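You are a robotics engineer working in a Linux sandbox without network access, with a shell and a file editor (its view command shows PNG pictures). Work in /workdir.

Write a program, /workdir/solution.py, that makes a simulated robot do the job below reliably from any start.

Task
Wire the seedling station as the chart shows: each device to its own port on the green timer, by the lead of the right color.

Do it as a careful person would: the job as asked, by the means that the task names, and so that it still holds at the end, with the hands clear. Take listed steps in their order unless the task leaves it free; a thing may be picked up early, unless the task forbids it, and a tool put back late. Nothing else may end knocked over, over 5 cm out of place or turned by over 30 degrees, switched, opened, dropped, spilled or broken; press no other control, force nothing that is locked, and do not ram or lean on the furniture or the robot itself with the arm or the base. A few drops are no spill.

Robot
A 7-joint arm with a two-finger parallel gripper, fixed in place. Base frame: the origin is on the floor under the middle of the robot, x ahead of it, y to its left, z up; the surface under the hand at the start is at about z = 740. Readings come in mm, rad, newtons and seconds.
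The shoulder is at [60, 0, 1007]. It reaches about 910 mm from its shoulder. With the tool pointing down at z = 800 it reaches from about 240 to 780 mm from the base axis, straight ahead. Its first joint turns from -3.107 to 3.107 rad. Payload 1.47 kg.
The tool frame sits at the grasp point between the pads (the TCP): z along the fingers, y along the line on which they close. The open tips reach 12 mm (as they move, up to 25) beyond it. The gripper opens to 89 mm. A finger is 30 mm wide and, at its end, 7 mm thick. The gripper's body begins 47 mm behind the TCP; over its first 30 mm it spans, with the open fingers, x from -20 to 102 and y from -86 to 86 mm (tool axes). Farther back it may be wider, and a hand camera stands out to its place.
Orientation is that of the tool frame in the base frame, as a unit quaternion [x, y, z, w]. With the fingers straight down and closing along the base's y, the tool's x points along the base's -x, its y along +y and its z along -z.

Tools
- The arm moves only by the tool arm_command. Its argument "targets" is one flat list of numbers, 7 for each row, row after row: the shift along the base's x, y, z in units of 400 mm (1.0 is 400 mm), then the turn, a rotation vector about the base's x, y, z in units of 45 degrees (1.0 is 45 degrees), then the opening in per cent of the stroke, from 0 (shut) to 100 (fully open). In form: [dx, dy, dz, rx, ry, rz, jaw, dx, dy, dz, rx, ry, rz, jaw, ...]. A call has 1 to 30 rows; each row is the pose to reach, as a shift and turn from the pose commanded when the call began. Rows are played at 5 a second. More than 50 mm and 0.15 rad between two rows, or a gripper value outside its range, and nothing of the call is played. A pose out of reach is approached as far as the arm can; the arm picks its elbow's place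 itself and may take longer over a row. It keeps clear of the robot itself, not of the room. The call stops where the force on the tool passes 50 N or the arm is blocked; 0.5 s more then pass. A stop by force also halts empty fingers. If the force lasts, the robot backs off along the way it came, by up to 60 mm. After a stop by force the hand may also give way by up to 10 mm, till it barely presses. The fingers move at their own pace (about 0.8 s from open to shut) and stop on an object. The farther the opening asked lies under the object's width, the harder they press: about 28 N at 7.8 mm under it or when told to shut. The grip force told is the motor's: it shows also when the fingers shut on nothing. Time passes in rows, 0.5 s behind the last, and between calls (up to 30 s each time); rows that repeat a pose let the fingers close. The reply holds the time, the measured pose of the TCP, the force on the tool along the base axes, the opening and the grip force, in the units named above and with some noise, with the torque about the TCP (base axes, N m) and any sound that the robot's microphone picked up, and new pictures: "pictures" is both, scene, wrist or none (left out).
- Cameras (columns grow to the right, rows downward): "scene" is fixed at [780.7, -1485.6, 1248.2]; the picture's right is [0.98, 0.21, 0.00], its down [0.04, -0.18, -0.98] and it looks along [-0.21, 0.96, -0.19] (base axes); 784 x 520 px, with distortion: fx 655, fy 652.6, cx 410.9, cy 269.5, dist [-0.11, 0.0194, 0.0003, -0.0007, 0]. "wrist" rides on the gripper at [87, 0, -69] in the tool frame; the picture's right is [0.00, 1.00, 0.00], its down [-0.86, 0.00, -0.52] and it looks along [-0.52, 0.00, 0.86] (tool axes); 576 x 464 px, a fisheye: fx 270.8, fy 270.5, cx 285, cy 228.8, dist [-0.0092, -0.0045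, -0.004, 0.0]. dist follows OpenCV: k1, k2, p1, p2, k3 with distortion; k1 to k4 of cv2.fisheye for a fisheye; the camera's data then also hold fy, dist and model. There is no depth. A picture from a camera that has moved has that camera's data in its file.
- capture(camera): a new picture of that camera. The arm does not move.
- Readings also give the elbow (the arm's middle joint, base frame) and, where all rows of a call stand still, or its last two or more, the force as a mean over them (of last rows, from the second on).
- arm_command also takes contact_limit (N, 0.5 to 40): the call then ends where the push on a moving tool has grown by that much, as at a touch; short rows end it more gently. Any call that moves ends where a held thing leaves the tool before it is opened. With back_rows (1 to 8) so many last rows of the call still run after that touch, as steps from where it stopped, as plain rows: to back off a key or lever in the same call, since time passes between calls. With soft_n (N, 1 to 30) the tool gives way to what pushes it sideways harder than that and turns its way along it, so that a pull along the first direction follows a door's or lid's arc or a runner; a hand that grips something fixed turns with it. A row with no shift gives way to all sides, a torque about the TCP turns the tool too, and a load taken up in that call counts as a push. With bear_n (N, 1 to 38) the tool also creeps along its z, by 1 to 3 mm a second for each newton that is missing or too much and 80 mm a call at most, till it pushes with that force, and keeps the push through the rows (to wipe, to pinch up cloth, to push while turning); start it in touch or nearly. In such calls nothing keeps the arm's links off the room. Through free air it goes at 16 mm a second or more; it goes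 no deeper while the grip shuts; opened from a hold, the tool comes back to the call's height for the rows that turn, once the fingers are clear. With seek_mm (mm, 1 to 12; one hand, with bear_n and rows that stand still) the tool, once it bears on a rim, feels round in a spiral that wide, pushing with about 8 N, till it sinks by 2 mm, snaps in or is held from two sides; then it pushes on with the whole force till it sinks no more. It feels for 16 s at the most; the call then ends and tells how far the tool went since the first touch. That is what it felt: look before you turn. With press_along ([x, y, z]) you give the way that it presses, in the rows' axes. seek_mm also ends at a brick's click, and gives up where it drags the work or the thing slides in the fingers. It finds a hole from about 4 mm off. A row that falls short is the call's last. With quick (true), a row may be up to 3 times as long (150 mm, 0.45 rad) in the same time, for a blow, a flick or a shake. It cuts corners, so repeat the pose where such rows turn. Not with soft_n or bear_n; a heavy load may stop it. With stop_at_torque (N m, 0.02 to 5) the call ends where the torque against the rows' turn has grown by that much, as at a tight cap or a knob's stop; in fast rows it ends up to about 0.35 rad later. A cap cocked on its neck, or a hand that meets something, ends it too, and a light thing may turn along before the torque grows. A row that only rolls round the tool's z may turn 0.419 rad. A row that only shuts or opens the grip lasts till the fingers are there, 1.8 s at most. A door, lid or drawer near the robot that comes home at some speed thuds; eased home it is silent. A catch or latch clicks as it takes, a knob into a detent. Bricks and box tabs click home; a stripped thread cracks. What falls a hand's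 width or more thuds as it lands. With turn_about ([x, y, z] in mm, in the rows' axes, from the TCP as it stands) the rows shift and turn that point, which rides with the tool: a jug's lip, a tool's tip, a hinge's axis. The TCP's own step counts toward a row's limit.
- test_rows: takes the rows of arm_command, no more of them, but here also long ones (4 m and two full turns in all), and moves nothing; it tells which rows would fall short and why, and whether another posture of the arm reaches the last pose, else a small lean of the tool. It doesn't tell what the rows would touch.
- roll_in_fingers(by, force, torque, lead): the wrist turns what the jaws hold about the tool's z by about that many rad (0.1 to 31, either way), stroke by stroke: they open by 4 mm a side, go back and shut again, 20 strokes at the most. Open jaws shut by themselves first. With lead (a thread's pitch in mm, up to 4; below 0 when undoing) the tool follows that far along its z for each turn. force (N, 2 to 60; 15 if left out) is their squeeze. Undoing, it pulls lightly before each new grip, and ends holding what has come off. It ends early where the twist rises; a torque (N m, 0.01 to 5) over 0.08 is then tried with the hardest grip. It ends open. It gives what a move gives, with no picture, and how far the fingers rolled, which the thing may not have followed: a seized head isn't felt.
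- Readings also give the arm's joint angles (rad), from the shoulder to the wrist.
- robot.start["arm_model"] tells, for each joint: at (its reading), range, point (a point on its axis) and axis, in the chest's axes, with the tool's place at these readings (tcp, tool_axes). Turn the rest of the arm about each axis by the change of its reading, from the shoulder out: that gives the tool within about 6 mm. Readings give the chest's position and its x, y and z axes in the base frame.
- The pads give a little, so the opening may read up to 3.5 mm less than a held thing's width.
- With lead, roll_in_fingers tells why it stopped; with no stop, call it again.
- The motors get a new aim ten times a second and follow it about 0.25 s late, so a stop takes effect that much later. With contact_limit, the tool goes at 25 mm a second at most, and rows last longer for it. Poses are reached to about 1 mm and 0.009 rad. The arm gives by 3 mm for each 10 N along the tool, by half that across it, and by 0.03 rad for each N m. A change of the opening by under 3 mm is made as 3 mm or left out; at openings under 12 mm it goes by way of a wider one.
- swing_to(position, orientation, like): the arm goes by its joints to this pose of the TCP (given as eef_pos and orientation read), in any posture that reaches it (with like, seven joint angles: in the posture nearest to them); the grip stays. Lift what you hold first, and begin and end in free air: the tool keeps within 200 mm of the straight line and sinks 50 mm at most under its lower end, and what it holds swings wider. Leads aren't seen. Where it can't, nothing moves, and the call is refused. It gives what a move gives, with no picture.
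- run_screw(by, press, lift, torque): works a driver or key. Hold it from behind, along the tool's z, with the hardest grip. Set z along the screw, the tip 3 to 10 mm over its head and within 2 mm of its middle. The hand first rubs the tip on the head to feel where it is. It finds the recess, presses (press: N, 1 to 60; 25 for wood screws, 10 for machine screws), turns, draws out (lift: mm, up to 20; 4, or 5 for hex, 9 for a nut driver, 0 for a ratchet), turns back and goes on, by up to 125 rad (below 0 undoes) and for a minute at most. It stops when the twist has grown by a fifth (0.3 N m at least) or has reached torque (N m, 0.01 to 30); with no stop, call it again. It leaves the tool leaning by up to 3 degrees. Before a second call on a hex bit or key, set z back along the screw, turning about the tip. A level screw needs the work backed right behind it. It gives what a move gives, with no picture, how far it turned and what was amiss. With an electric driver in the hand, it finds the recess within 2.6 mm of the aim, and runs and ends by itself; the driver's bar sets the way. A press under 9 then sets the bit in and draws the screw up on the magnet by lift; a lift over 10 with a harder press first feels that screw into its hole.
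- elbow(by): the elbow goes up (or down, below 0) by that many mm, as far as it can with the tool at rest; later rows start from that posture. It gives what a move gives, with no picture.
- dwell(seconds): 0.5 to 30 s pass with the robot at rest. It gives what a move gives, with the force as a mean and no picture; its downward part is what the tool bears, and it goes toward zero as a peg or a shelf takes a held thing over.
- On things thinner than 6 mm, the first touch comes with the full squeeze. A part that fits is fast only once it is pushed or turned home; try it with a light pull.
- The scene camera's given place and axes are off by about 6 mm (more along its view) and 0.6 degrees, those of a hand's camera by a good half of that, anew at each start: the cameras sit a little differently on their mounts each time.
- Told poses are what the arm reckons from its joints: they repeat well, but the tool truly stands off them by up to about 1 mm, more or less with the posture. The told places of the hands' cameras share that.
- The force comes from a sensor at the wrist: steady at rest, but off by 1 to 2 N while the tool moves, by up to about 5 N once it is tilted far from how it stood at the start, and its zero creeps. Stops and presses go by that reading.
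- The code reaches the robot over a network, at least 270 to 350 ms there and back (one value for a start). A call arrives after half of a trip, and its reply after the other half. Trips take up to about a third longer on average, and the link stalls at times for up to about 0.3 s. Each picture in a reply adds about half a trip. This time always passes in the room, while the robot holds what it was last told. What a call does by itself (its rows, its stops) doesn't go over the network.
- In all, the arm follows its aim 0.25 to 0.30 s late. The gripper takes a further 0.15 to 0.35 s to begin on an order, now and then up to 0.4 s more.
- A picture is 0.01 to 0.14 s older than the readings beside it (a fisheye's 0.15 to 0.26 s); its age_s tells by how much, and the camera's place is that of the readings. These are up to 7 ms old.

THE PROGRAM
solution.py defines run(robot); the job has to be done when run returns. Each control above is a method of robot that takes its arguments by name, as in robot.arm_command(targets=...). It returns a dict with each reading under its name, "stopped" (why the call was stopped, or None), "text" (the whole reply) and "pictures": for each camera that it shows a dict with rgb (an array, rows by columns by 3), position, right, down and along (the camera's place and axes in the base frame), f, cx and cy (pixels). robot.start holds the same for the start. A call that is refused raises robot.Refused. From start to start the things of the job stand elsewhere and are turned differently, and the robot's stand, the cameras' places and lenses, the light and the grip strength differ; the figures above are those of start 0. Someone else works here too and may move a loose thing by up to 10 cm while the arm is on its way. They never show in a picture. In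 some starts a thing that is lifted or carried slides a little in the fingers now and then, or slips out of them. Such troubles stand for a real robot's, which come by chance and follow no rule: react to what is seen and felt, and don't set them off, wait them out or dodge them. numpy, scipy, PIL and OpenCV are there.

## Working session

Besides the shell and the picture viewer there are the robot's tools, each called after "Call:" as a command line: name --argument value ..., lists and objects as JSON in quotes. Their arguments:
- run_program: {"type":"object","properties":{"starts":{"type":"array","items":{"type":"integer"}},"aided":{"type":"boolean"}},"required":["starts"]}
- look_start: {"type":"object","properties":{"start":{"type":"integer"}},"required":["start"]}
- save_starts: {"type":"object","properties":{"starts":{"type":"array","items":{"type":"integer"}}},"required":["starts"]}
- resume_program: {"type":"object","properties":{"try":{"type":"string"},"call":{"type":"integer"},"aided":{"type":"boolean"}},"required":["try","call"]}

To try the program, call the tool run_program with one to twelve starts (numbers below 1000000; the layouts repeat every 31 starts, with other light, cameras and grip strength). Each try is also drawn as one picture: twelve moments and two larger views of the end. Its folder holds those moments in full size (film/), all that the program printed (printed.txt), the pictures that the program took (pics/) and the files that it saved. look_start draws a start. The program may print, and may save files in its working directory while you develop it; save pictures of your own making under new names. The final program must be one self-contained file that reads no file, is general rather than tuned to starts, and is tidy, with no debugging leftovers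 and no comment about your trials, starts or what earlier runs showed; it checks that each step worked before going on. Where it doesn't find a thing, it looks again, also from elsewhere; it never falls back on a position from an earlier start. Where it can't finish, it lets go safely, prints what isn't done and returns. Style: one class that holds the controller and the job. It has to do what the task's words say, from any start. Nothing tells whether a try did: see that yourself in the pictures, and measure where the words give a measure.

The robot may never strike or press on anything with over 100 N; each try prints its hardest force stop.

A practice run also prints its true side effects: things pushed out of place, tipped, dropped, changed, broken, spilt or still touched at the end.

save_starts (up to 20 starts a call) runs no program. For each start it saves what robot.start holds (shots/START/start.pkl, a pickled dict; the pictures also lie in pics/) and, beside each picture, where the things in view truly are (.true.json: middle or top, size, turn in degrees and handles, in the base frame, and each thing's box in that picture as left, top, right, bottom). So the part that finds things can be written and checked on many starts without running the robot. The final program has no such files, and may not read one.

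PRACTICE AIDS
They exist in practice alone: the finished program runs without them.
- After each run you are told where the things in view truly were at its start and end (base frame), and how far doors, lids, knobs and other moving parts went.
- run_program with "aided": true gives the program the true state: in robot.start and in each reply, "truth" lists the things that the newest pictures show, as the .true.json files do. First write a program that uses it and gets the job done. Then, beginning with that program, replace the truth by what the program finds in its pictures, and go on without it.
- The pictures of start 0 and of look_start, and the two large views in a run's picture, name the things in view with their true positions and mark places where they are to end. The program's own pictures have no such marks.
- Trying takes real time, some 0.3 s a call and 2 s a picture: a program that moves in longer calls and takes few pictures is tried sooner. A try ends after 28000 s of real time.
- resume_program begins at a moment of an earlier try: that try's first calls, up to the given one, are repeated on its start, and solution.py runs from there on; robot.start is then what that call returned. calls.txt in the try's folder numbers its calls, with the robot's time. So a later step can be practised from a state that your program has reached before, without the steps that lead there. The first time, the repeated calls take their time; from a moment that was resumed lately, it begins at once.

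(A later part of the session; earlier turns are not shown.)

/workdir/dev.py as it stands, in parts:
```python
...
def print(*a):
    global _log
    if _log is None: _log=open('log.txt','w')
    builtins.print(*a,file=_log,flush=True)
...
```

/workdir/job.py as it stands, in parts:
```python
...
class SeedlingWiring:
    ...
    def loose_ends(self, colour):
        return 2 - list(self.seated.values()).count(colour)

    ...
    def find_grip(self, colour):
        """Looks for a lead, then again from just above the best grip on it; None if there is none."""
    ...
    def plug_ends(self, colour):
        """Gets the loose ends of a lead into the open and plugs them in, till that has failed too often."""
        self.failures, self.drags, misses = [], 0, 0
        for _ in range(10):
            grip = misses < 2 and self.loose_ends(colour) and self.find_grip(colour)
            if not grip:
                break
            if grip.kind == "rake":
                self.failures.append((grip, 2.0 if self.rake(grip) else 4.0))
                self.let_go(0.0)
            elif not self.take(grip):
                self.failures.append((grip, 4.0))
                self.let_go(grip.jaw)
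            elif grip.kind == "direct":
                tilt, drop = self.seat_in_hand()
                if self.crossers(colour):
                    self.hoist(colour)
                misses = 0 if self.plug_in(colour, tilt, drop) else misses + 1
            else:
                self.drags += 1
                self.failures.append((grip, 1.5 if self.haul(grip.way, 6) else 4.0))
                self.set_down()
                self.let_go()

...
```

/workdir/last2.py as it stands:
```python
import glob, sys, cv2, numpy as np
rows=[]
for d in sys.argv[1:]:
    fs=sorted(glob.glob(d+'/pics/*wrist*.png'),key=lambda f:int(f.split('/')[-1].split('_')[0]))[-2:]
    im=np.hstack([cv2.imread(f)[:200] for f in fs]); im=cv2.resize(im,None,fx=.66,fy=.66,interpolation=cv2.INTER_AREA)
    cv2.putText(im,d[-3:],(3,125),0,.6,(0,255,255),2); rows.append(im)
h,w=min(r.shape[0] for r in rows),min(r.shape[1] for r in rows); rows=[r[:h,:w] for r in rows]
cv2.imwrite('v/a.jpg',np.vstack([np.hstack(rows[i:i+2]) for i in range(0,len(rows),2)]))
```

```bash
cd /workdir && cp solution_v14.py solution.py && d=$(ls -d runs/*_start853 | tail -1) && echo $d && head -3 $d/log.txt | cut -c1-200; grep -E "^(GRIP|<<|measured|\{)|TRUE" $d/log.txt | sed -E 's/.*(#[0-9]+).*TRUE/\1 TRUE/; s/ [ybw]\[[^ ]*//g' | cut -c1-230 | head -150; cat $d/printed.txt
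```

```text
runs/060_start853
balked {'red': array([ -74.40218003, -125.50651309])} [-7.44021800e+01 -1.25506513e+02  1.09169176e+01  3.41344000e+02
  1.51968189e+01 -1.33986730e-01]
  #1 arm_ t=1315.8 at=[-131.2, -105.6, 231.8, -27.8, 0.1, 0.1] F=[-0.1, 0.1, -0.3] w=30.1 q137=0.6,-0.1,-2.9  
#3 TRUE r[-82,-123,15]/52/117 r[-7,-280,14]/-91/64
#4 TRUE r[-77,-123,15]/52/117 r[-2,-281,14]/-91/64
#5 TRUE r[-79,-125,15]/52/117 r[-4,-282,14]/-91/64
#7 TRUE r[-83,-122,15]/52/117 r[-8,-278,14]/-91/64
measured True [395.51954132 367.28243131  44.9672559 ] [ 3.46260583e-03 -1.03885041e-04 -1.65189998e-03 -1.81348355e+00
#10 TRUE r[-83,-123,15]/52/117 r[-7,-280,14]/-91/64
#12 TRUE r[-83,-123,15]/52/117 r[-7,-280,14]/-91/64
GRIP red -> ('red', 'cord', [-65.4, -307.7, 4.5, 329.6, 0.0, 0.0], 22.0, 'cost 8.5', 'plug', [-6.6, -284.8, 223.7], 'm0.67 s0.03', 74, 'to', [-125.0, -350.0, 319.0]) cpu 1.4 [[-82.0, -123.0, 338.0, 0.77], [-7.0, -285.0, 224.0, 0.6
#13 TRUE r[-83,-123,15]/52/117 r[-7,-280,14]/-91/64
GRIP red -> ('red', 'cord', [-56.4, -309.3, 4.5, 335.3, 0.0, 0.0], 22.0, 'cost 8.0', 'plug', [-3.3, -279.9, 184.5], 'm0.75 s0.19', 66, 'to', [-125.0, -350.0, 319.0]) cpu 1.0 [[-79.0, -117.0, 10.0, 0.78], [-3.0, -280.0, 185.0, 0.75
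<< take True
<< set_down 
#30 TRUE r[-82,-122,15]/54/117 r[-66,-348,14]/-127/64
GRIP red -> ('red', 'direct', [-74.2, -358.9, 13.0, 12.5, 15.0, 0.0], 32.0, 'cost 6.2', 'plug', [-68.3, -357.6, 12.5], 'm0.66 s0.18') cpu 0.0 [[-83.0, -122.0, 342.0, 0.75], [-68.0, -358.0, 13.0, 0.66]]
#32 TRUE r[-82,-122,15]/54/117 r[-66,-348,14]/-127/64
GRIP red -> ('red', 'plug', [-82.6, -122.5, 5.3, 341.9, 0.0, 0.0], 26.0, 'cost 6.5', 'plug', [-82.6, -122.5, 341.9], 'm0.75 s0.37', 0, 'to', [-75.0, -75.0, -7.0]) cpu 0.2 [[-83.0, -122.0, 342.0, 0.75]]
#33 TRUE r[-82,-122,15]/54/117 r[-66,-348,14]/-127/64
GRIP red -> ('red', 'plug', [-78.1, -123.4, 5.3, 340.8, 0.0, 0.0], 26.0, 'cost 5.1', 'plug', [-78.1, -123.4, 340.8], 'm0.83 s0.30', 0, 'to', [-75.0, -75.0, -7.0]) cpu 0.5 [[-78.0, -123.0, 341.0, 0.83], [-62.0, -362.0, 46.0, 0.61]]
<< take True
<< set_down 
#45 TRUE r[-81,-59,17]/58/116 r[-67,-348,14]/-127/66
GRIP red -> ('red', 'direct', [-85.2, -59.2, 9.4, 30.3, 15.0, 0.0], 32.0, 'cost 1.8', 'plug', [-80.0, -56.1, 30.3], 'm0.83 s0.29') cpu 0.0 [[-80.0, -56.0, 30.0, 0.83], [-68.0, -352.0, 14.0, 0.68]]
#46 TRUE r[-81,-59,17]/58/116 r[-67,-348,14]/-127/66
GRIP red -> ('red', 'direct', [-77.8, -57.2, 9.4, 26.8, 15.0, 0.0], 32.0, 'cost 0.6', 'plug', [-72.4, -54.5, 26.8], 'm0.87 s0.14') cpu 0.0 [[-72.0, -55.0, 27.0, 0.87], [-68.0, -352.0, 14.0, 0.68]]
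<< take True
<< push_home False
<< insert False
#90 TRUE r[-66,-78,39]/48/125 r[-67,-348,14]/-126/68
<< set_down 
<< lay_aside True
<< grip_anew True
<< push_home False
<< insert False
#127 TRUE r[-68,-78,39]/46/122 r[-65,-344,13]/-132/69
<< set_down 
<< lay_aside True
<< plug_in False
#135 TRUE r[-54,-100,9]/32/90 r[-65,-344,13]/-132/69
GRIP red -> ('red', 'direct', [-72.6, -346.2, 13.0, 2.3, 15.0, 0.0], 32.0, 'cost 6.0', 'plug', [-66.6, -346.0, 2.3], 'm0.64 s0.11') cpu 0.2 [[-54.0, -100.0, 30.0, 0.82], [-67.0, -346.0, 2.0, 0.64]]
#136 TRUE r[-54,-100,9]/32/90 r[-65,-344,13]/-132/69
GRIP red -> ('red', 'direct', [-63.1, -344.6, 13.0, 281.4, 15.0, 0.0], 32.0, 'cost 6.2', 'plug', [-61.9, -350.5, 281.4], 'm0.63 s0.23') cpu 0.1 [[-54.0, -100.0, 30.0, 0.82], [-62.0, -350.0, 281.0, 0.63]]
#138 TRUE r[-65,-344,13]/-132/69
GRIP red -> ('red', 'plug', [-72.2, -350.9, 5.3, 542.3, 0.0, 0.0], 26.0, 'cost 6.5', 'plug', [-72.2, -350.9, 362.3], 'm0.65 s0.21', 0, 'to', [-75.0, -400.0, 182.0]) cpu 0.7 [[-54.0, -100.0, 30.0, 0.82], [-72.0, -351.0, 362.0, 0.65
#139 TRUE r[-54,-100,9]/32/90 r[-65,-344,13]/-132/69
GRIP red -> ('red', 'direct', [-73.2, -340.8, 9.4, 324.3, 15.0, 0.0], 32.0, 'cost 4.3', 'plug', [-68.4, -344.3, 324.3], 'm0.81 s0.28') cpu 0.2 [[-54.0, -100.0, 30.0, 0.82], [-68.0, -344.0, 324.0, 0.81]]
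#141 TRUE r[-65,-344,13]/-132/69
GRIP red -> ('red', 'plug', [-53.8, -100.0, 6.8, 30.3, 6.0, 0.0], 26.0, 'cost 7.4', 'plug', [-53.8, -100.0, 30.3], 'm0.82 s0.26', 0, 'to', [-100.0, -75.0, 30.0]) cpu 0.3 [[-54.0, -100.0, 30.0, 0.82], [-65.0, -347.0, 3.0, 0.59]]
#143 TRUE r[-54,-100,9]/32/90 r[-65,-344,13]/-132/69
GRIP red -> ('red', 'plug', [-53.4, -99.2, 6.8, 29.9, 6.0, 0.0], 26.0, 'cost 5.7', 'plug', [-53.4, -99.2, 29.9], 'm0.83 s0.22', 0, 'to', [-100.0, -75.0, 30.0]) cpu 0.3 [[-53.0, -99.0, 30.0, 0.83], [-65.0, -347.0, 3.0, 0.59]]
<< take True
<< set_down 
#159 TRUE r[-104,-61,9]/49/90 r[-65,-342,13]/-134/70
GRIP red -> ('red', 'direct', [-108.5, -64.9, 9.4, 48.4, 15.0, 0.0], 32.0, 'cost 1.8', 'plug', [-104.5, -60.4, 48.4], 'm0.82 s0.28') cpu 0.0 [[-105.0, -60.0, 48.0, 0.82], [-65.0, -345.0, 1.0, 0.62]]
#160 TRUE r[-104,-61,9]/49/90 r[-65,-342,13]/-134/70
GRIP red -> ('red', 'direct', [-108.2, -64.9, 9.4, 47.6, 15.0, 0.0], 32.0, 'cost 0.4', 'plug', [-104.1, -60.5, 47.6], 'm0.81 s0.14') cpu 0.0 [[-104.0, -60.0, 48.0, 0.81], [-65.0, -345.0, 1.0, 0.62]]
<< take True
<< push_home True
<< insert True
<< plug_in True
#187 TRUE r[-16,-78,41]/0/88 r[-66,-341,12]/-134/75
GRIP red -> ('red', 'plug', [-67.9, -344.0, 5.3, -28.1, 0.0, 0.0], 38.5, 'cost 7.1', 'plug', [-67.9, -344.0, -3.1], 'm0.61 s0.09', 0, 'to', [-100.0, -375.0, -28.0]) cpu 0.3 [[-68.0, -344.0, -3.0, 0.61]]
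#188 TRUE r[-66,-341,12]/-134/75
GRIP red -> ('red', 'direct', [-69.3, -336.1, 13.0, 309.2, 15.0, 0.0], 32.0, 'cost 4.6', 'plug', [-65.5, -340.7, 309.2], 'm0.76 s0.15') cpu 0.0 [[-65.0, -341.0, 309.0, 0.76]]
#190 TRUE r[-66,-341,12]/-134/75
GRIP red -> ('red', 'direct', [-64.9, -343.4, 13.0, 140.3, 15.0, 0.0], 32.0, 'cost 4.4', 'plug', [-69.5, -339.6, 140.3], 'm0.77 s0.03') cpu 0.0 [[-69.0, -340.0, 140.0, 0.77]]
#192 TRUE r[-16,-78,41]/0/88 r[-66,-341,12]/-134/75
GRIP red -> ('red', 'direct', [-75.6, -333.4, 9.4, 316.6, 15.0, 0.0], 32.0, 'cost 5.1', 'plug', [-71.2, -337.5, 316.6], 'm0.77 s0.23') cpu 0.0 [[-71.0, -338.0, 317.0, 0.77]]
#194 TRUE r[-66,-341,12]/-134/75
GRIP red -> ('red', 'cord', [-135.9, -322.2, 4.5, 312.8, 0.0, 0.0], 22.0, 'cost 8.0', 'plug', [-66.4, -345.4, -5.4], 'm0.59 s0.00', 78, 'to', [-175.0, -275.0, 296.0]) cpu 0.0 [[-66.0, -345.0, -5.0, 0.59]]
#195 TRUE r[-66,-341,12]/-134/75
GRIP red -> ('red', 'cord', [-135.9, -321.9, 4.5, 313.5, 0.0, 0.0], 22.0, 'cost 6.7', 'plug', [-66.4, -345.4, -5.4], 'm0.59 s0.00', 77, 'to', [-175.0, -275.0, 297.0]) cpu 0.0 [[-66.0, -345.0, -5.0, 0.59]]
<< take True
<< set_down 
#212 TRUE r[-118,-311,14]/-151/65
GRIP red -> ('red', 'direct', [-120.3, -306.7, 9.4, 295.5, 15.0, 0.0], 32.0, 'cost 2.6', 'plug', [-117.7, -312.2, 295.5], 'm0.66 s0.21') cpu 0.0 [[-118.0, -312.0, 295.0, 0.66]]
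#213 TRUE r[-118,-311,14]/-151/65
GRIP red -> ('red', 'cord', [-173.6, -280.0, 4.5, 295.0, 0.0, 0.0], 22.0, 'cost 8.7', 'plug', [-119.8, -317.7, 339.5], 'm0.58 s0.07', 71, 'to', [-100.0, -200.0, 225.0]) cpu 0.0 [[-120.0, -318.0, 339.0, 0.58]]
#214 TRUE r[-118,-311,14]/-151/65
GRIP red -> ('red', 'cord', [-172.3, -280.7, 4.5, 298.0, 0.0, 0.0], 22.0, 'cost 7.6', 'plug', [-119.8, -317.7, 339.5], 'm0.58 s0.07', 68, 'to', [-100.0, -200.0, 227.0]) cpu 0.0 [[-120.0, -318.0, 339.0, 0.58]]
<< take True
<< set_down 
#230 TRUE r[-16,-78,40]/0/91 r[-85,-248,8]/-117/90
GRIP red -> ('red', 'direct', [-82.9, -242.9, 13.0, 242.6, 15.0, 0.0], 32.0, 'cost 3.8', 'plug', [-85.7, -248.3, 242.6], 'm0.76 s0.32') cpu 0.0 [[-86.0, -248.0, 243.0, 0.76]]
#231 TRUE r[-85,-248,8]/-117/90
GRIP red -> ('red', 'direct', [-82.5, -242.3, 13.0, 242.5, 15.0, 0.0], 32.0, 'cost 2.6', 'plug', [-85.3, -247.6, 242.5], 'm0.74 s0.21') cpu 0.0 [[-85.0, -248.0, 243.0, 0.74]]
<< take True
<< push_home True
<< insert True
<< plug_in True
{'timer LAMP': 'yellow', 'grow lamp': 'yellow', 'timer HEAT': 'red', 'heat mat': 'red'}
```

```bash
cd /workdir && python - <<'E'
def sub(path,a,b):
    s=open(path).read(); assert s.count(a)==1,(path,a,s.count(a)); open(path,'w').write(s.replace(a,b))
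sub('parts/70_job.py',"grip = misses < 2 and self.loose_ends(colour) and self.find_grip(colour)",
"grip = misses < 2 * self.loose_ends(colour) and self.find_grip(colour)")
E
bash build.sh && cp job.py solution_v15.py && cp job.py solution.py && rm -rf parts_v15 && cp -r parts parts_v15 && python -m py_compile solution.py && diff solution.py solution_v14.py; awk 'length>120' solution.py | wc -l; grep -nE "open\(|truth|pickle|import (os|sys)" solution.py
```

```text
82d81
<         self.balked = {}                 # colour: where a plug was laid down that would not go in
816,819c815
<         """Grips from which a plug can go straight into a socket. The tips stay above cords that lie by it.
< 
<         A plug that would not go in may be tipped up by its cord, so it waits till the lead lies another way.
<         """
---
>         """Grips from which a plug can go straight into a socket. The tips stay above cords that lie by it."""
821d816
<         balked = np.hypot(*(point - self.balked.get(plug.colour, np.inf))) < 35
826c821
<                 cost = found[0] + (32 - jaw) / 12 + 0.8 * (flat >= 8) + 5 * (0.85 - plug.match) + 20 * balked
---
>                 cost = found[0] + (32 - jaw) / 12 + 0.8 * (flat >= 8) + 5 * (0.85 - plug.match)
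1250,1251d1244
<         if arrived and last_try:
<             self.balked[colour] = self.aim()[:2]
1307c1300
<             grip = misses < 2 * self.loose_ends(colour) and self.find_grip(colour)
---
>             grip = misses < 2 and self.loose_ends(colour) and self.find_grip(colour)
0
```

Call:
run_program --starts '[869,872,873,875,876,877,878,879,880,884,908,915]' --aided false

```text
start 869: the program ran to its end; ended at 815 s after 313 calls; force stops 0; side effects: none; picture: runs/061_start869/film.png
truly, at the start (base frame, mm): red lead middle [673.0, 119.0, 742.0]; red plug middle [773.0, 241.0, 748.0], turned -60.0 degrees; red plug middle [797.0, 200.0, 748.0], turned -60.0 degrees; yellow lead middle [76.0, 541.0, 743.0]; yellow plug middle [177.0, 595.0, 748.0], turned -74.0 degrees; yellow plug middle [190.0, 549.0, 748.0], turned -74.0 degrees; blue lead middle [739.0, -38.0, 743.0]; blue plug middle [795.0, 62.0, 748.0], turned -41.0 degrees; blue plug middle [831.0, 30.0, 748.0], turned -41.0 degrees; white lead middle [146.0, 632.0, 742.0]; white plug middle [291.0, 683.0, 748.0], turned -80.0 degrees; white plug middle [300.0, 635.0, 748.0], turned -80.0 degrees
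truly, at the end (base frame, mm): red lead middle [309.0, 311.0, 760.0]; red plug middle [252.0, 488.0, 780.0], turned -43.0 degrees; red plug middle [474.0, 266.0, 779.0], turned -47.0 degrees; yellow lead middle [289.0, 319.0, 758.0]; yellow plug middle [401.0, 339.0, 780.0], turned -45.0 degrees; yellow plug middle [309.0, 432.0, 780.0], turned -45.0 degrees; blue lead middle [419.0, 188.0, 759.0]; blue plug middle [531.0, 210.0, 780.0], turned -45.0 degrees; blue plug middle [437.0, 302.0, 780.0], turned -45.0 degrees; white lead middle [387.0, 206.0, 758.0]; white plug middle [587.0, 153.0, 779.0], turned -45.0 degrees; white plug middle [364.0, 376.0, 780.0], turned -45.0 degrees

start 872: the program ran to its end; ended at 1102 s after 392 calls; force stops 0; side effects: none; picture: runs/061_start872/film.png
truly, at the start (base frame, mm): red lead middle [584.0, 148.0, 743.0]; red plug middle [651.0, 288.0, 748.0], turned -34.0 degrees; red plug middle [690.0, 260.0, 748.0], turned -34.0 degrees; yellow lead middle [163.0, 655.0, 748.0]; yellow plug middle [214.0, 751.0, 748.0], turned -31.0 degrees; yellow plug middle [255.0, 726.0, 748.0], turned -31.0 degrees; blue lead middle [581.0, 40.0, 744.0]; blue plug middle [678.0, 98.0, 748.0], turned -68.0 degrees; blue plug middle [695.0, 57.0, 748.0], turned -71.0 degrees; white lead middle [-12.0, 542.0, 740.0]; white plug middle [78.0, 666.0, 748.0], turned -45.0 degrees; white plug middle [112.0, 632.0, 748.0], turned -45.0 degrees
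truly, at the end (base frame, mm): red lead middle [205.0, 357.0, 759.0]; red plug middle [404.0, 337.0, 780.0], turned 135.0 degrees; red plug middle [181.0, 559.0, 780.0], turned 135.0 degrees; yellow lead middle [241.0, 389.0, 764.0]; yellow plug middle [238.0, 503.0, 780.0], turned -45.0 degrees; yellow plug middle [331.0, 410.0, 780.0], turned 136.0 degrees; blue lead middle [348.0, 260.0, 760.0]; blue plug middle [459.0, 280.0, 780.0], turned -46.0 degrees; blue plug middle [367.0, 373.0, 780.0], turned -45.0 degrees; white lead middle [329.0, 262.0, 762.0]; white plug middle [516.0, 224.0, 780.0], turned -45.0 degrees; white plug middle [294.0, 447.0, 780.0], turned -45.0 degrees

start 873: the program ran to its end; ended at 994 s after 363 calls; force stops 0; side effects: none; picture: runs/061_start873/film.png
truly, at the start (base frame, mm): red lead middle [689.0, 133.0, 743.0]; red plug middle [752.0, 273.0, 748.0], turned -33.0 degrees; red plug middle [792.0, 246.0, 748.0], turned -33.0 degrees; yellow lead middle [224.0, 590.0, 743.0]; yellow plug middle [309.0, 664.0, 748.0], turned -56.0 degrees; yellow plug middle [336.0, 624.0, 748.0], turned -56.0 degrees; blue lead middle [697.0, 18.0, 743.0]; blue plug middle [803.0, 61.0, 748.0], turned -80.0 degrees; blue plug middle [811.0, 14.0, 748.0], turned -80.0 degrees; white lead middle [143.0, 712.0, 742.0]; white plug middle [276.0, 788.0, 748.0], turned -69.0 degrees; white plug middle [293.0, 743.0, 748.0], turned -69.0 degrees
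truly, at the end (base frame, mm): red lead middle [338.0, 339.0, 763.0]; red plug middle [509.0, 301.0, 780.0], turned -46.0 degrees; red plug middle [287.0, 524.0, 780.0], turned 135.0 degrees; yellow lead middle [324.0, 355.0, 759.0]; yellow plug middle [437.0, 375.0, 780.0], turned -45.0 degrees; yellow plug middle [344.0, 467.0, 780.0], turned -45.0 degrees; blue lead middle [454.0, 226.0, 759.0]; blue plug middle [566.0, 245.0, 780.0], turned -45.0 degrees; blue plug middle [473.0, 338.0, 780.0], turned -45.0 degrees; white lead middle [422.0, 247.0, 760.0]; white plug middle [623.0, 189.0, 780.0], turned -45.0 degrees; white plug middle [400.0, 412.0, 780.0], turned -45.0 degrees

start 875: the program ran to its end; ended at 1328 s after 487 calls; force stops 0; side effects: none; picture: runs/061_start875/film.png
truly, at the start (base frame, mm): red lead middle [688.0, 21.0, 743.0]; yellow lead middle [222.0, 574.0, 743.0]; yellow plug middle [291.0, 658.0, 748.0], turned -41.0 degrees; yellow plug middle [327.0, 627.0, 748.0], turned -41.0 degrees; blue lead middle [700.0, 77.0, 744.0]; blue plug middle [802.0, 132.0, 748.0], turned -73.0 degrees; blue plug middle [813.0, 84.0, 748.0], turned -73.0 degrees; white lead middle [77.0, 647.0, 742.0]; white plug middle [169.0, 770.0, 748.0], turned -46.0 degrees; white plug middle [203.0, 735.0, 748.0], turned -46.0 degrees
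truly, at the end (base frame, mm): red lead middle [276.0, 287.0, 758.0]; red plug middle [475.0, 266.0, 780.0], turned 135.0 degrees; red plug middle [252.0, 488.0, 780.0], turned 135.0 degrees; yellow lead middle [313.0, 317.0, 765.0]; yellow plug middle [309.0, 432.0, 780.0], turned -44.0 degrees; yellow plug middle [401.0, 339.0, 780.0], turned -45.0 degrees; blue lead middle [420.0, 190.0, 758.0]; blue plug middle [531.0, 210.0, 780.0], turned -45.0 degrees; blue plug middle [438.0, 302.0, 780.0], turned -45.0 degrees; white lead middle [390.0, 204.0, 757.0]; white plug middle [587.0, 153.0, 780.0], turned -46.0 degrees; white plug middle [365.0, 376.0, 780.0], turned -45.0 degrees

start 876: the program ran to its end; ended at 871 s after 343 calls; force stops 0; side effects: none; picture: runs/061_start876/film.png
truly, at the start (base frame, mm): red lead middle [655.0, 152.0, 742.0]; yellow lead middle [188.0, 645.0, 745.0]; yellow plug middle [280.0, 710.0, 749.0], turned -69.0 degrees; yellow plug middle [298.0, 674.0, 748.0], turned -64.0 degrees; blue lead middle [688.0, 21.0, 743.0]; blue plug middle [719.0, 131.0, 748.0], turned -28.0 degrees; blue plug middle [762.0, 109.0, 748.0], turned -28.0 degrees; white lead middle [180.0, 639.0, 743.0]; white plug middle [210.0, 790.0, 748.0], turned -22.0 degrees; white plug middle [255.0, 774.0, 748.0], turned -21.0 degrees
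truly, at the end (base frame, mm): red lead middle [308.0, 384.0, 756.0]; red plug middle [475.0, 337.0, 780.0], turned -45.0 degrees; red plug middle [252.0, 559.0, 780.0], turned -44.0 degrees; yellow lead middle [308.0, 395.0, 762.0]; yellow plug middle [309.0, 502.0, 780.0], turned -44.0 degrees; yellow plug middle [401.0, 410.0, 780.0], turned -45.0 degrees; blue lead middle [417.0, 259.0, 759.0]; blue plug middle [530.0, 281.0, 780.0], turned -46.0 degrees; blue plug middle [437.0, 372.0, 780.0], turned -45.0 degrees; white lead middle [389.0, 291.0, 768.0]; white plug middle [364.0, 446.0, 780.0], turned -45.0 degrees; white plug middle [587.0, 224.0, 780.0], turned -45.0 degrees

start 877: the program ran to its end; ended at 1083 s after 390 calls; force stops 0; side effects: none; picture: runs/061_start877/film.png
truly, at the start (base frame, mm): red lead middle [604.0, 77.0, 799.0]; red plug middle [681.0, 169.0, 750.0], turned -51.0 degrees; red plug middle [712.0, 132.0, 748.0], turned -51.0 degrees; yellow lead middle [174.0, 598.0, 743.0]; yellow plug middle [270.0, 661.0, 748.0], turned -69.0 degrees; yellow plug middle [287.0, 616.0, 748.0], turned -69.0 degrees; blue lead middle [640.0, 42.0, 743.0]; blue plug middle [741.0, 96.0, 748.0], turned -74.0 degrees; blue plug middle [754.0, 50.0, 748.0], turned -74.0 degrees; white lead middle [45.0, 586.0, 742.0]; white plug middle [126.0, 717.0, 748.0], turned -41.0 degrees; white plug middle [162.0, 686.0, 748.0], turned -41.0 degrees
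truly, at the end (base frame, mm): red lead middle [261.0, 346.0, 788.0]; red plug middle [217.0, 453.0, 780.0], turned -45.0 degrees; red plug middle [437.0, 230.0, 780.0], turned -55.0 degrees; yellow lead middle [253.0, 283.0, 757.0]; yellow plug middle [366.0, 304.0, 780.0], turned -46.0 degrees; yellow plug middle [274.0, 396.0, 779.0], turned -44.0 degrees; blue lead middle [381.0, 158.0, 759.0]; blue plug middle [495.0, 175.0, 780.0], turned -46.0 degrees; blue plug middle [402.0, 266.0, 780.0], turned -45.0 degrees; white lead middle [366.0, 157.0, 760.0]; white plug middle [552.0, 117.0, 780.0], turned -45.0 degrees; white plug middle [329.0, 340.0, 780.0], turned -44.0 degrees

start 878: the program ran to its end; ended at 1184 s after 425 calls; force stops 0; side effects: none; picture: runs/061_start878/film.png
truly, at the start (base frame, mm): red lead middle [650.0, 177.0, 743.0]; red plug middle [691.0, 325.0, 748.0], turned -25.0 degrees; red plug middle [735.0, 304.0, 748.0], turned -25.0 degrees; yellow lead middle [183.0, 642.0, 745.0]; yellow plug middle [217.0, 738.0, 748.0], turned -12.0 degrees; yellow plug middle [264.0, 728.0, 748.0], turned -12.0 degrees; blue lead middle [695.0, 184.0, 744.0]; blue plug middle [800.0, 240.0, 748.0], turned -69.0 degrees; blue plug middle [804.0, 191.0, 748.0], turned -71.0 degrees; white lead middle [45.0, 641.0, 742.0]; white plug middle [97.0, 786.0, 748.0], turned -29.0 degrees; white plug middle [139.0, 763.0, 748.0], turned -29.0 degrees
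truly, at the end (base frame, mm): red lead middle [222.0, 376.0, 761.0]; red plug middle [181.0, 559.0, 780.0], turned 135.0 degrees; red plug middle [403.0, 336.0, 780.0], turned 134.0 degrees; yellow lead middle [255.0, 449.0, 768.0]; yellow plug middle [238.0, 502.0, 780.0], turned -44.0 degrees; yellow plug middle [330.0, 409.0, 780.0], turned -45.0 degrees; blue lead middle [353.0, 258.0, 762.0]; blue plug middle [460.0, 281.0, 780.0], turned -45.0 degrees; blue plug middle [367.0, 372.0, 780.0], turned -44.0 degrees; white lead middle [329.0, 261.0, 760.0]; white plug middle [516.0, 224.0, 780.0], turned -45.0 degrees; white plug middle [293.0, 446.0, 780.0], turned -44.0 degrees

start 879: the program ran to its end; ended at 886 s after 339 calls; force stops 0; side effects: none; picture: runs/061_start879/film.png
truly, at the start (base frame, mm): red lead middle [663.0, 36.0, 742.0]; red plug middle [768.0, 154.0, 748.0], turned -64.0 degrees; red plug middle [789.0, 111.0, 748.0], turned -64.0 degrees; yellow lead middle [192.0, 477.0, 743.0]; yellow plug middle [227.0, 586.0, 748.0], turned -30.0 degrees; yellow plug middle [268.0, 562.0, 748.0], turned -30.0 degrees; blue lead middle [772.0, 0.0, 743.0]; blue plug middle [839.0, 93.0, 748.0], turned -48.0 degrees; blue plug middle [871.0, 57.0, 748.0], turned -48.0 degrees; white lead middle [134.0, 687.0, 742.0]; white plug middle [283.0, 727.0, 748.0], turned -84.0 degrees; white plug middle [288.0, 680.0, 748.0], turned -84.0 degrees
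truly, at the end (base frame, mm): red lead middle [335.0, 270.0, 768.0]; red plug middle [287.0, 453.0, 780.0], turned -45.0 degrees; red plug middle [510.0, 231.0, 780.0], turned -45.0 degrees; yellow lead middle [351.0, 279.0, 765.0]; yellow plug middle [344.0, 396.0, 780.0], turned -44.0 degrees; yellow plug middle [437.0, 304.0, 780.0], turned -45.0 degrees; blue lead middle [453.0, 155.0, 762.0]; blue plug middle [566.0, 175.0, 780.0], turned -46.0 degrees; blue plug middle [473.0, 267.0, 780.0], turned -45.0 degrees; white lead middle [429.0, 161.0, 767.0]; white plug middle [623.0, 118.0, 780.0], turned -45.0 degrees; white plug middle [400.0, 341.0, 780.0], turned -45.0 degrees

start 880: the program ran to its end; ended at 838 s after 310 calls; force stops 0; side effects: none; picture: runs/061_start880/film.png
truly, at the start (base frame, mm): red lead middle [650.0, 46.0, 742.0]; red plug middle [711.0, 174.0, 748.0], turned -16.0 degrees; red plug middle [757.0, 161.0, 748.0], turned -16.0 degrees; yellow lead middle [205.0, 558.0, 742.0]; yellow plug middle [264.0, 651.0, 748.0], turned -37.0 degrees; yellow plug middle [302.0, 623.0, 748.0], turned -37.0 degrees; blue lead middle [670.0, -22.0, 743.0]; blue plug middle [735.0, 71.0, 748.0], turned -47.0 degrees; blue plug middle [768.0, 36.0, 748.0], turned -47.0 degrees; white lead middle [110.0, 573.0, 742.0]; white plug middle [146.0, 722.0, 748.0], turned -23.0 degrees; white plug middle [190.0, 703.0, 748.0], turned -23.0 degrees
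truly, at the end (base frame, mm): red lead middle [319.0, 332.0, 765.0]; red plug middle [252.0, 488.0, 780.0], turned -45.0 degrees; red plug middle [475.0, 266.0, 780.0], turned -45.0 degrees; yellow lead middle [308.0, 321.0, 763.0]; yellow plug middle [309.0, 432.0, 780.0], turned -45.0 degrees; yellow plug middle [400.0, 339.0, 780.0], turned -47.0 degrees; blue lead middle [417.0, 191.0, 761.0]; blue plug middle [530.0, 210.0, 780.0], turned -46.0 degrees; blue plug middle [438.0, 303.0, 780.0], turned -45.0 degrees; white lead middle [387.0, 202.0, 758.0]; white plug middle [587.0, 154.0, 780.0], turned -45.0 degrees; white plug middle [364.0, 376.0, 780.0], turned -45.0 degrees

start 884: the program ran to its end; ended at 1243 s after 440 calls; force stops 0; side effects: none; picture: runs/061_start884/film.png
truly, at the start (base frame, mm): red lead middle [611.0, 234.0, 820.0]; red plug middle [687.0, 269.0, 748.0], turned -72.0 degrees; red plug middle [702.0, 224.0, 748.0], turned -72.0 degrees; yellow lead middle [164.0, 568.0, 743.0]; yellow plug middle [207.0, 671.0, 748.0], turned -28.0 degrees; yellow plug middle [249.0, 648.0, 748.0], turned -28.0 degrees; blue lead middle [726.0, 178.0, 743.0]; blue plug middle [834.0, 214.0, 748.0], turned -84.0 degrees; blue plug middle [839.0, 166.0, 748.0], turned -84.0 degrees; white lead middle [60.0, 697.0, 742.0]; white plug middle [174.0, 800.0, 748.0], turned -57.0 degrees; white plug middle [200.0, 760.0, 748.0], turned -57.0 degrees
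truly, at the end (base frame, mm): red lead middle [247.0, 335.0, 753.0]; red plug middle [216.0, 524.0, 780.0], turned -49.0 degrees; red plug middle [439.0, 301.0, 780.0], turned -45.0 degrees; yellow lead middle [299.0, 397.0, 757.0]; yellow plug middle [273.0, 467.0, 780.0], turned -45.0 degrees; yellow plug middle [365.0, 374.0, 780.0], turned -45.0 degrees; blue lead middle [385.0, 224.0, 760.0]; blue plug middle [495.0, 245.0, 780.0], turned -45.0 degrees; blue plug middle [402.0, 338.0, 780.0], turned -45.0 degrees; white lead middle [366.0, 227.0, 759.0]; white plug middle [552.0, 189.0, 780.0], turned -45.0 degrees; white plug middle [329.0, 411.0, 780.0], turned -45.0 degrees

start 908: the program ran to its end; ended at 1130 s after 414 calls; force stops 0; side effects: none; picture: runs/061_start908/film.png
truly, at the start (base frame, mm): red lead middle [603.0, 78.0, 799.0]; red plug middle [680.0, 169.0, 750.0], turned -51.0 degrees; red plug middle [712.0, 133.0, 748.0], turned -51.0 degrees; yellow lead middle [174.0, 598.0, 743.0]; yellow plug middle [270.0, 661.0, 748.0], turned -69.0 degrees; yellow plug middle [287.0, 617.0, 748.0], turned -69.0 degrees; blue lead middle [640.0, 42.0, 743.0]; blue plug middle [741.0, 96.0, 748.0], turned -74.0 degrees; blue plug middle [754.0, 50.0, 748.0], turned -74.0 degrees; white lead middle [45.0, 586.0, 742.0]; white plug middle [126.0, 717.0, 748.0], turned -41.0 degrees; white plug middle [162.0, 686.0, 748.0], turned -41.0 degrees; seedling flat middle [447.0, 684.0, 779.0], turned -45.0 degrees
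truly, at the end (base frame, mm): red lead middle [265.0, 246.0, 761.0]; red plug middle [438.0, 230.0, 780.0], turned 122.0 degrees; red plug middle [217.0, 453.0, 780.0], turned 16.0 degrees; yellow lead middle [252.0, 284.0, 758.0]; yellow plug middle [366.0, 304.0, 779.0], turned -46.0 degrees; yellow plug middle [273.0, 396.0, 780.0], turned -44.0 degrees; blue lead middle [382.0, 156.0, 757.0]; blue plug middle [494.0, 174.0, 779.0], turned -46.0 degrees; blue plug middle [402.0, 266.0, 780.0], turned -44.0 degrees; white lead middle [365.0, 156.0, 761.0]; white plug middle [552.0, 118.0, 779.0], turned -45.0 degrees; white plug middle [329.0, 341.0, 780.0], turned -45.0 degrees

start 915: the program ran to its end; ended at 1850 s after 595 calls; force stops 0; side effects: none; picture: runs/061_start915/film.png
truly, at the start (base frame, mm): red lead middle [611.0, 234.0, 820.0]; red plug middle [687.0, 269.0, 748.0], turned -72.0 degrees; yellow lead middle [164.0, 568.0, 743.0]; yellow plug middle [207.0, 671.0, 748.0], turned -28.0 degrees; yellow plug middle [249.0, 648.0, 748.0], turned -28.0 degrees; blue lead middle [726.0, 178.0, 743.0]; blue plug middle [834.0, 214.0, 748.0], turned -84.0 degrees; blue plug middle [839.0, 166.0, 748.0], turned -84.0 degrees; white lead middle [60.0, 697.0, 742.0]; white plug middle [174.0, 800.0, 748.0], turned -57.0 degrees; white plug middle [200.0, 760.0, 748.0], turned -57.0 degrees
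truly, at the end (base frame, mm): red lead middle [519.0, 285.0, 788.0]; red plug middle [685.0, 270.0, 751.0], turned -76.0 degrees; red plug middle [429.0, 298.0, 748.0], turned -40.0 degrees; yellow lead middle [301.0, 396.0, 757.0]; yellow plug middle [273.0, 467.0, 780.0], turned -44.0 degrees; yellow plug middle [366.0, 375.0, 780.0], turned -45.0 degrees; blue lead middle [382.0, 225.0, 759.0]; blue plug middle [495.0, 245.0, 780.0], turned -45.0 degrees; blue plug middle [403.0, 338.0, 780.0], turned -45.0 degrees; white lead middle [367.0, 227.0, 759.0]; white plug middle [552.0, 189.0, 780.0], turned -45.0 degrees; white plug middle [329.0, 411.0, 780.0], turned -44.0 degrees
Not done: the red lead is not plugged into the heat mat socket.
```

```bash
cd /workdir && for d in runs/061*; do echo -n "$d: "; cat $d/printed.txt; echo; done; python last2.py runs/061*; cat > sheets.py <<'E'
import glob,cv2,sys,numpy as np
d=sys.argv[1]; lo,hi=int(sys.argv[2]),int(sys.argv[3]); name=sys.argv[4]; cols=int(sys.argv[5]) if len(sys.argv)>5 else 8
num=lambda f:int(f.split('/')[-1].split('_')[0])
fs=[f for f in sorted(glob.glob(d+'/pics/*wrist*.png'),key=num) if lo<=num(f)<=hi]
ims=[]
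for f in fs:
    im=cv2.imread(f)[:330,40:540]; k=3.6/cols; im=cv2.resize(im,None,fx=k,fy=k,interpolation=cv2.INTER_AREA)
    cv2.putText(im,str(num(f)),(3,16),0,.55,(0,255,255),2); ims.append(im)
while len(ims)%cols: ims.append(np.zeros_like(ims[0]))
cv2.imwrite(name,np.vstack([np.hstack(ims[i:i+cols]) for i in range(0,len(ims),cols)])); print(len(fs))
E
python sheets.py runs/061_start915 100 400 v/b.jpg; python sheets.py runs/061_start915 401 900 v/c.jpg
```

```text
runs/061_start869: 
runs/061_start872: 
runs/061_start873: 
runs/061_start875: 
runs/061_start876: 
runs/061_start877: 
runs/061_start878: 
runs/061_start879: 
runs/061_start880: 
runs/061_start884: 
runs/061_start908: 
runs/061_start915: Not done: the red lead is not plugged into the heat mat socket.

61
91
```

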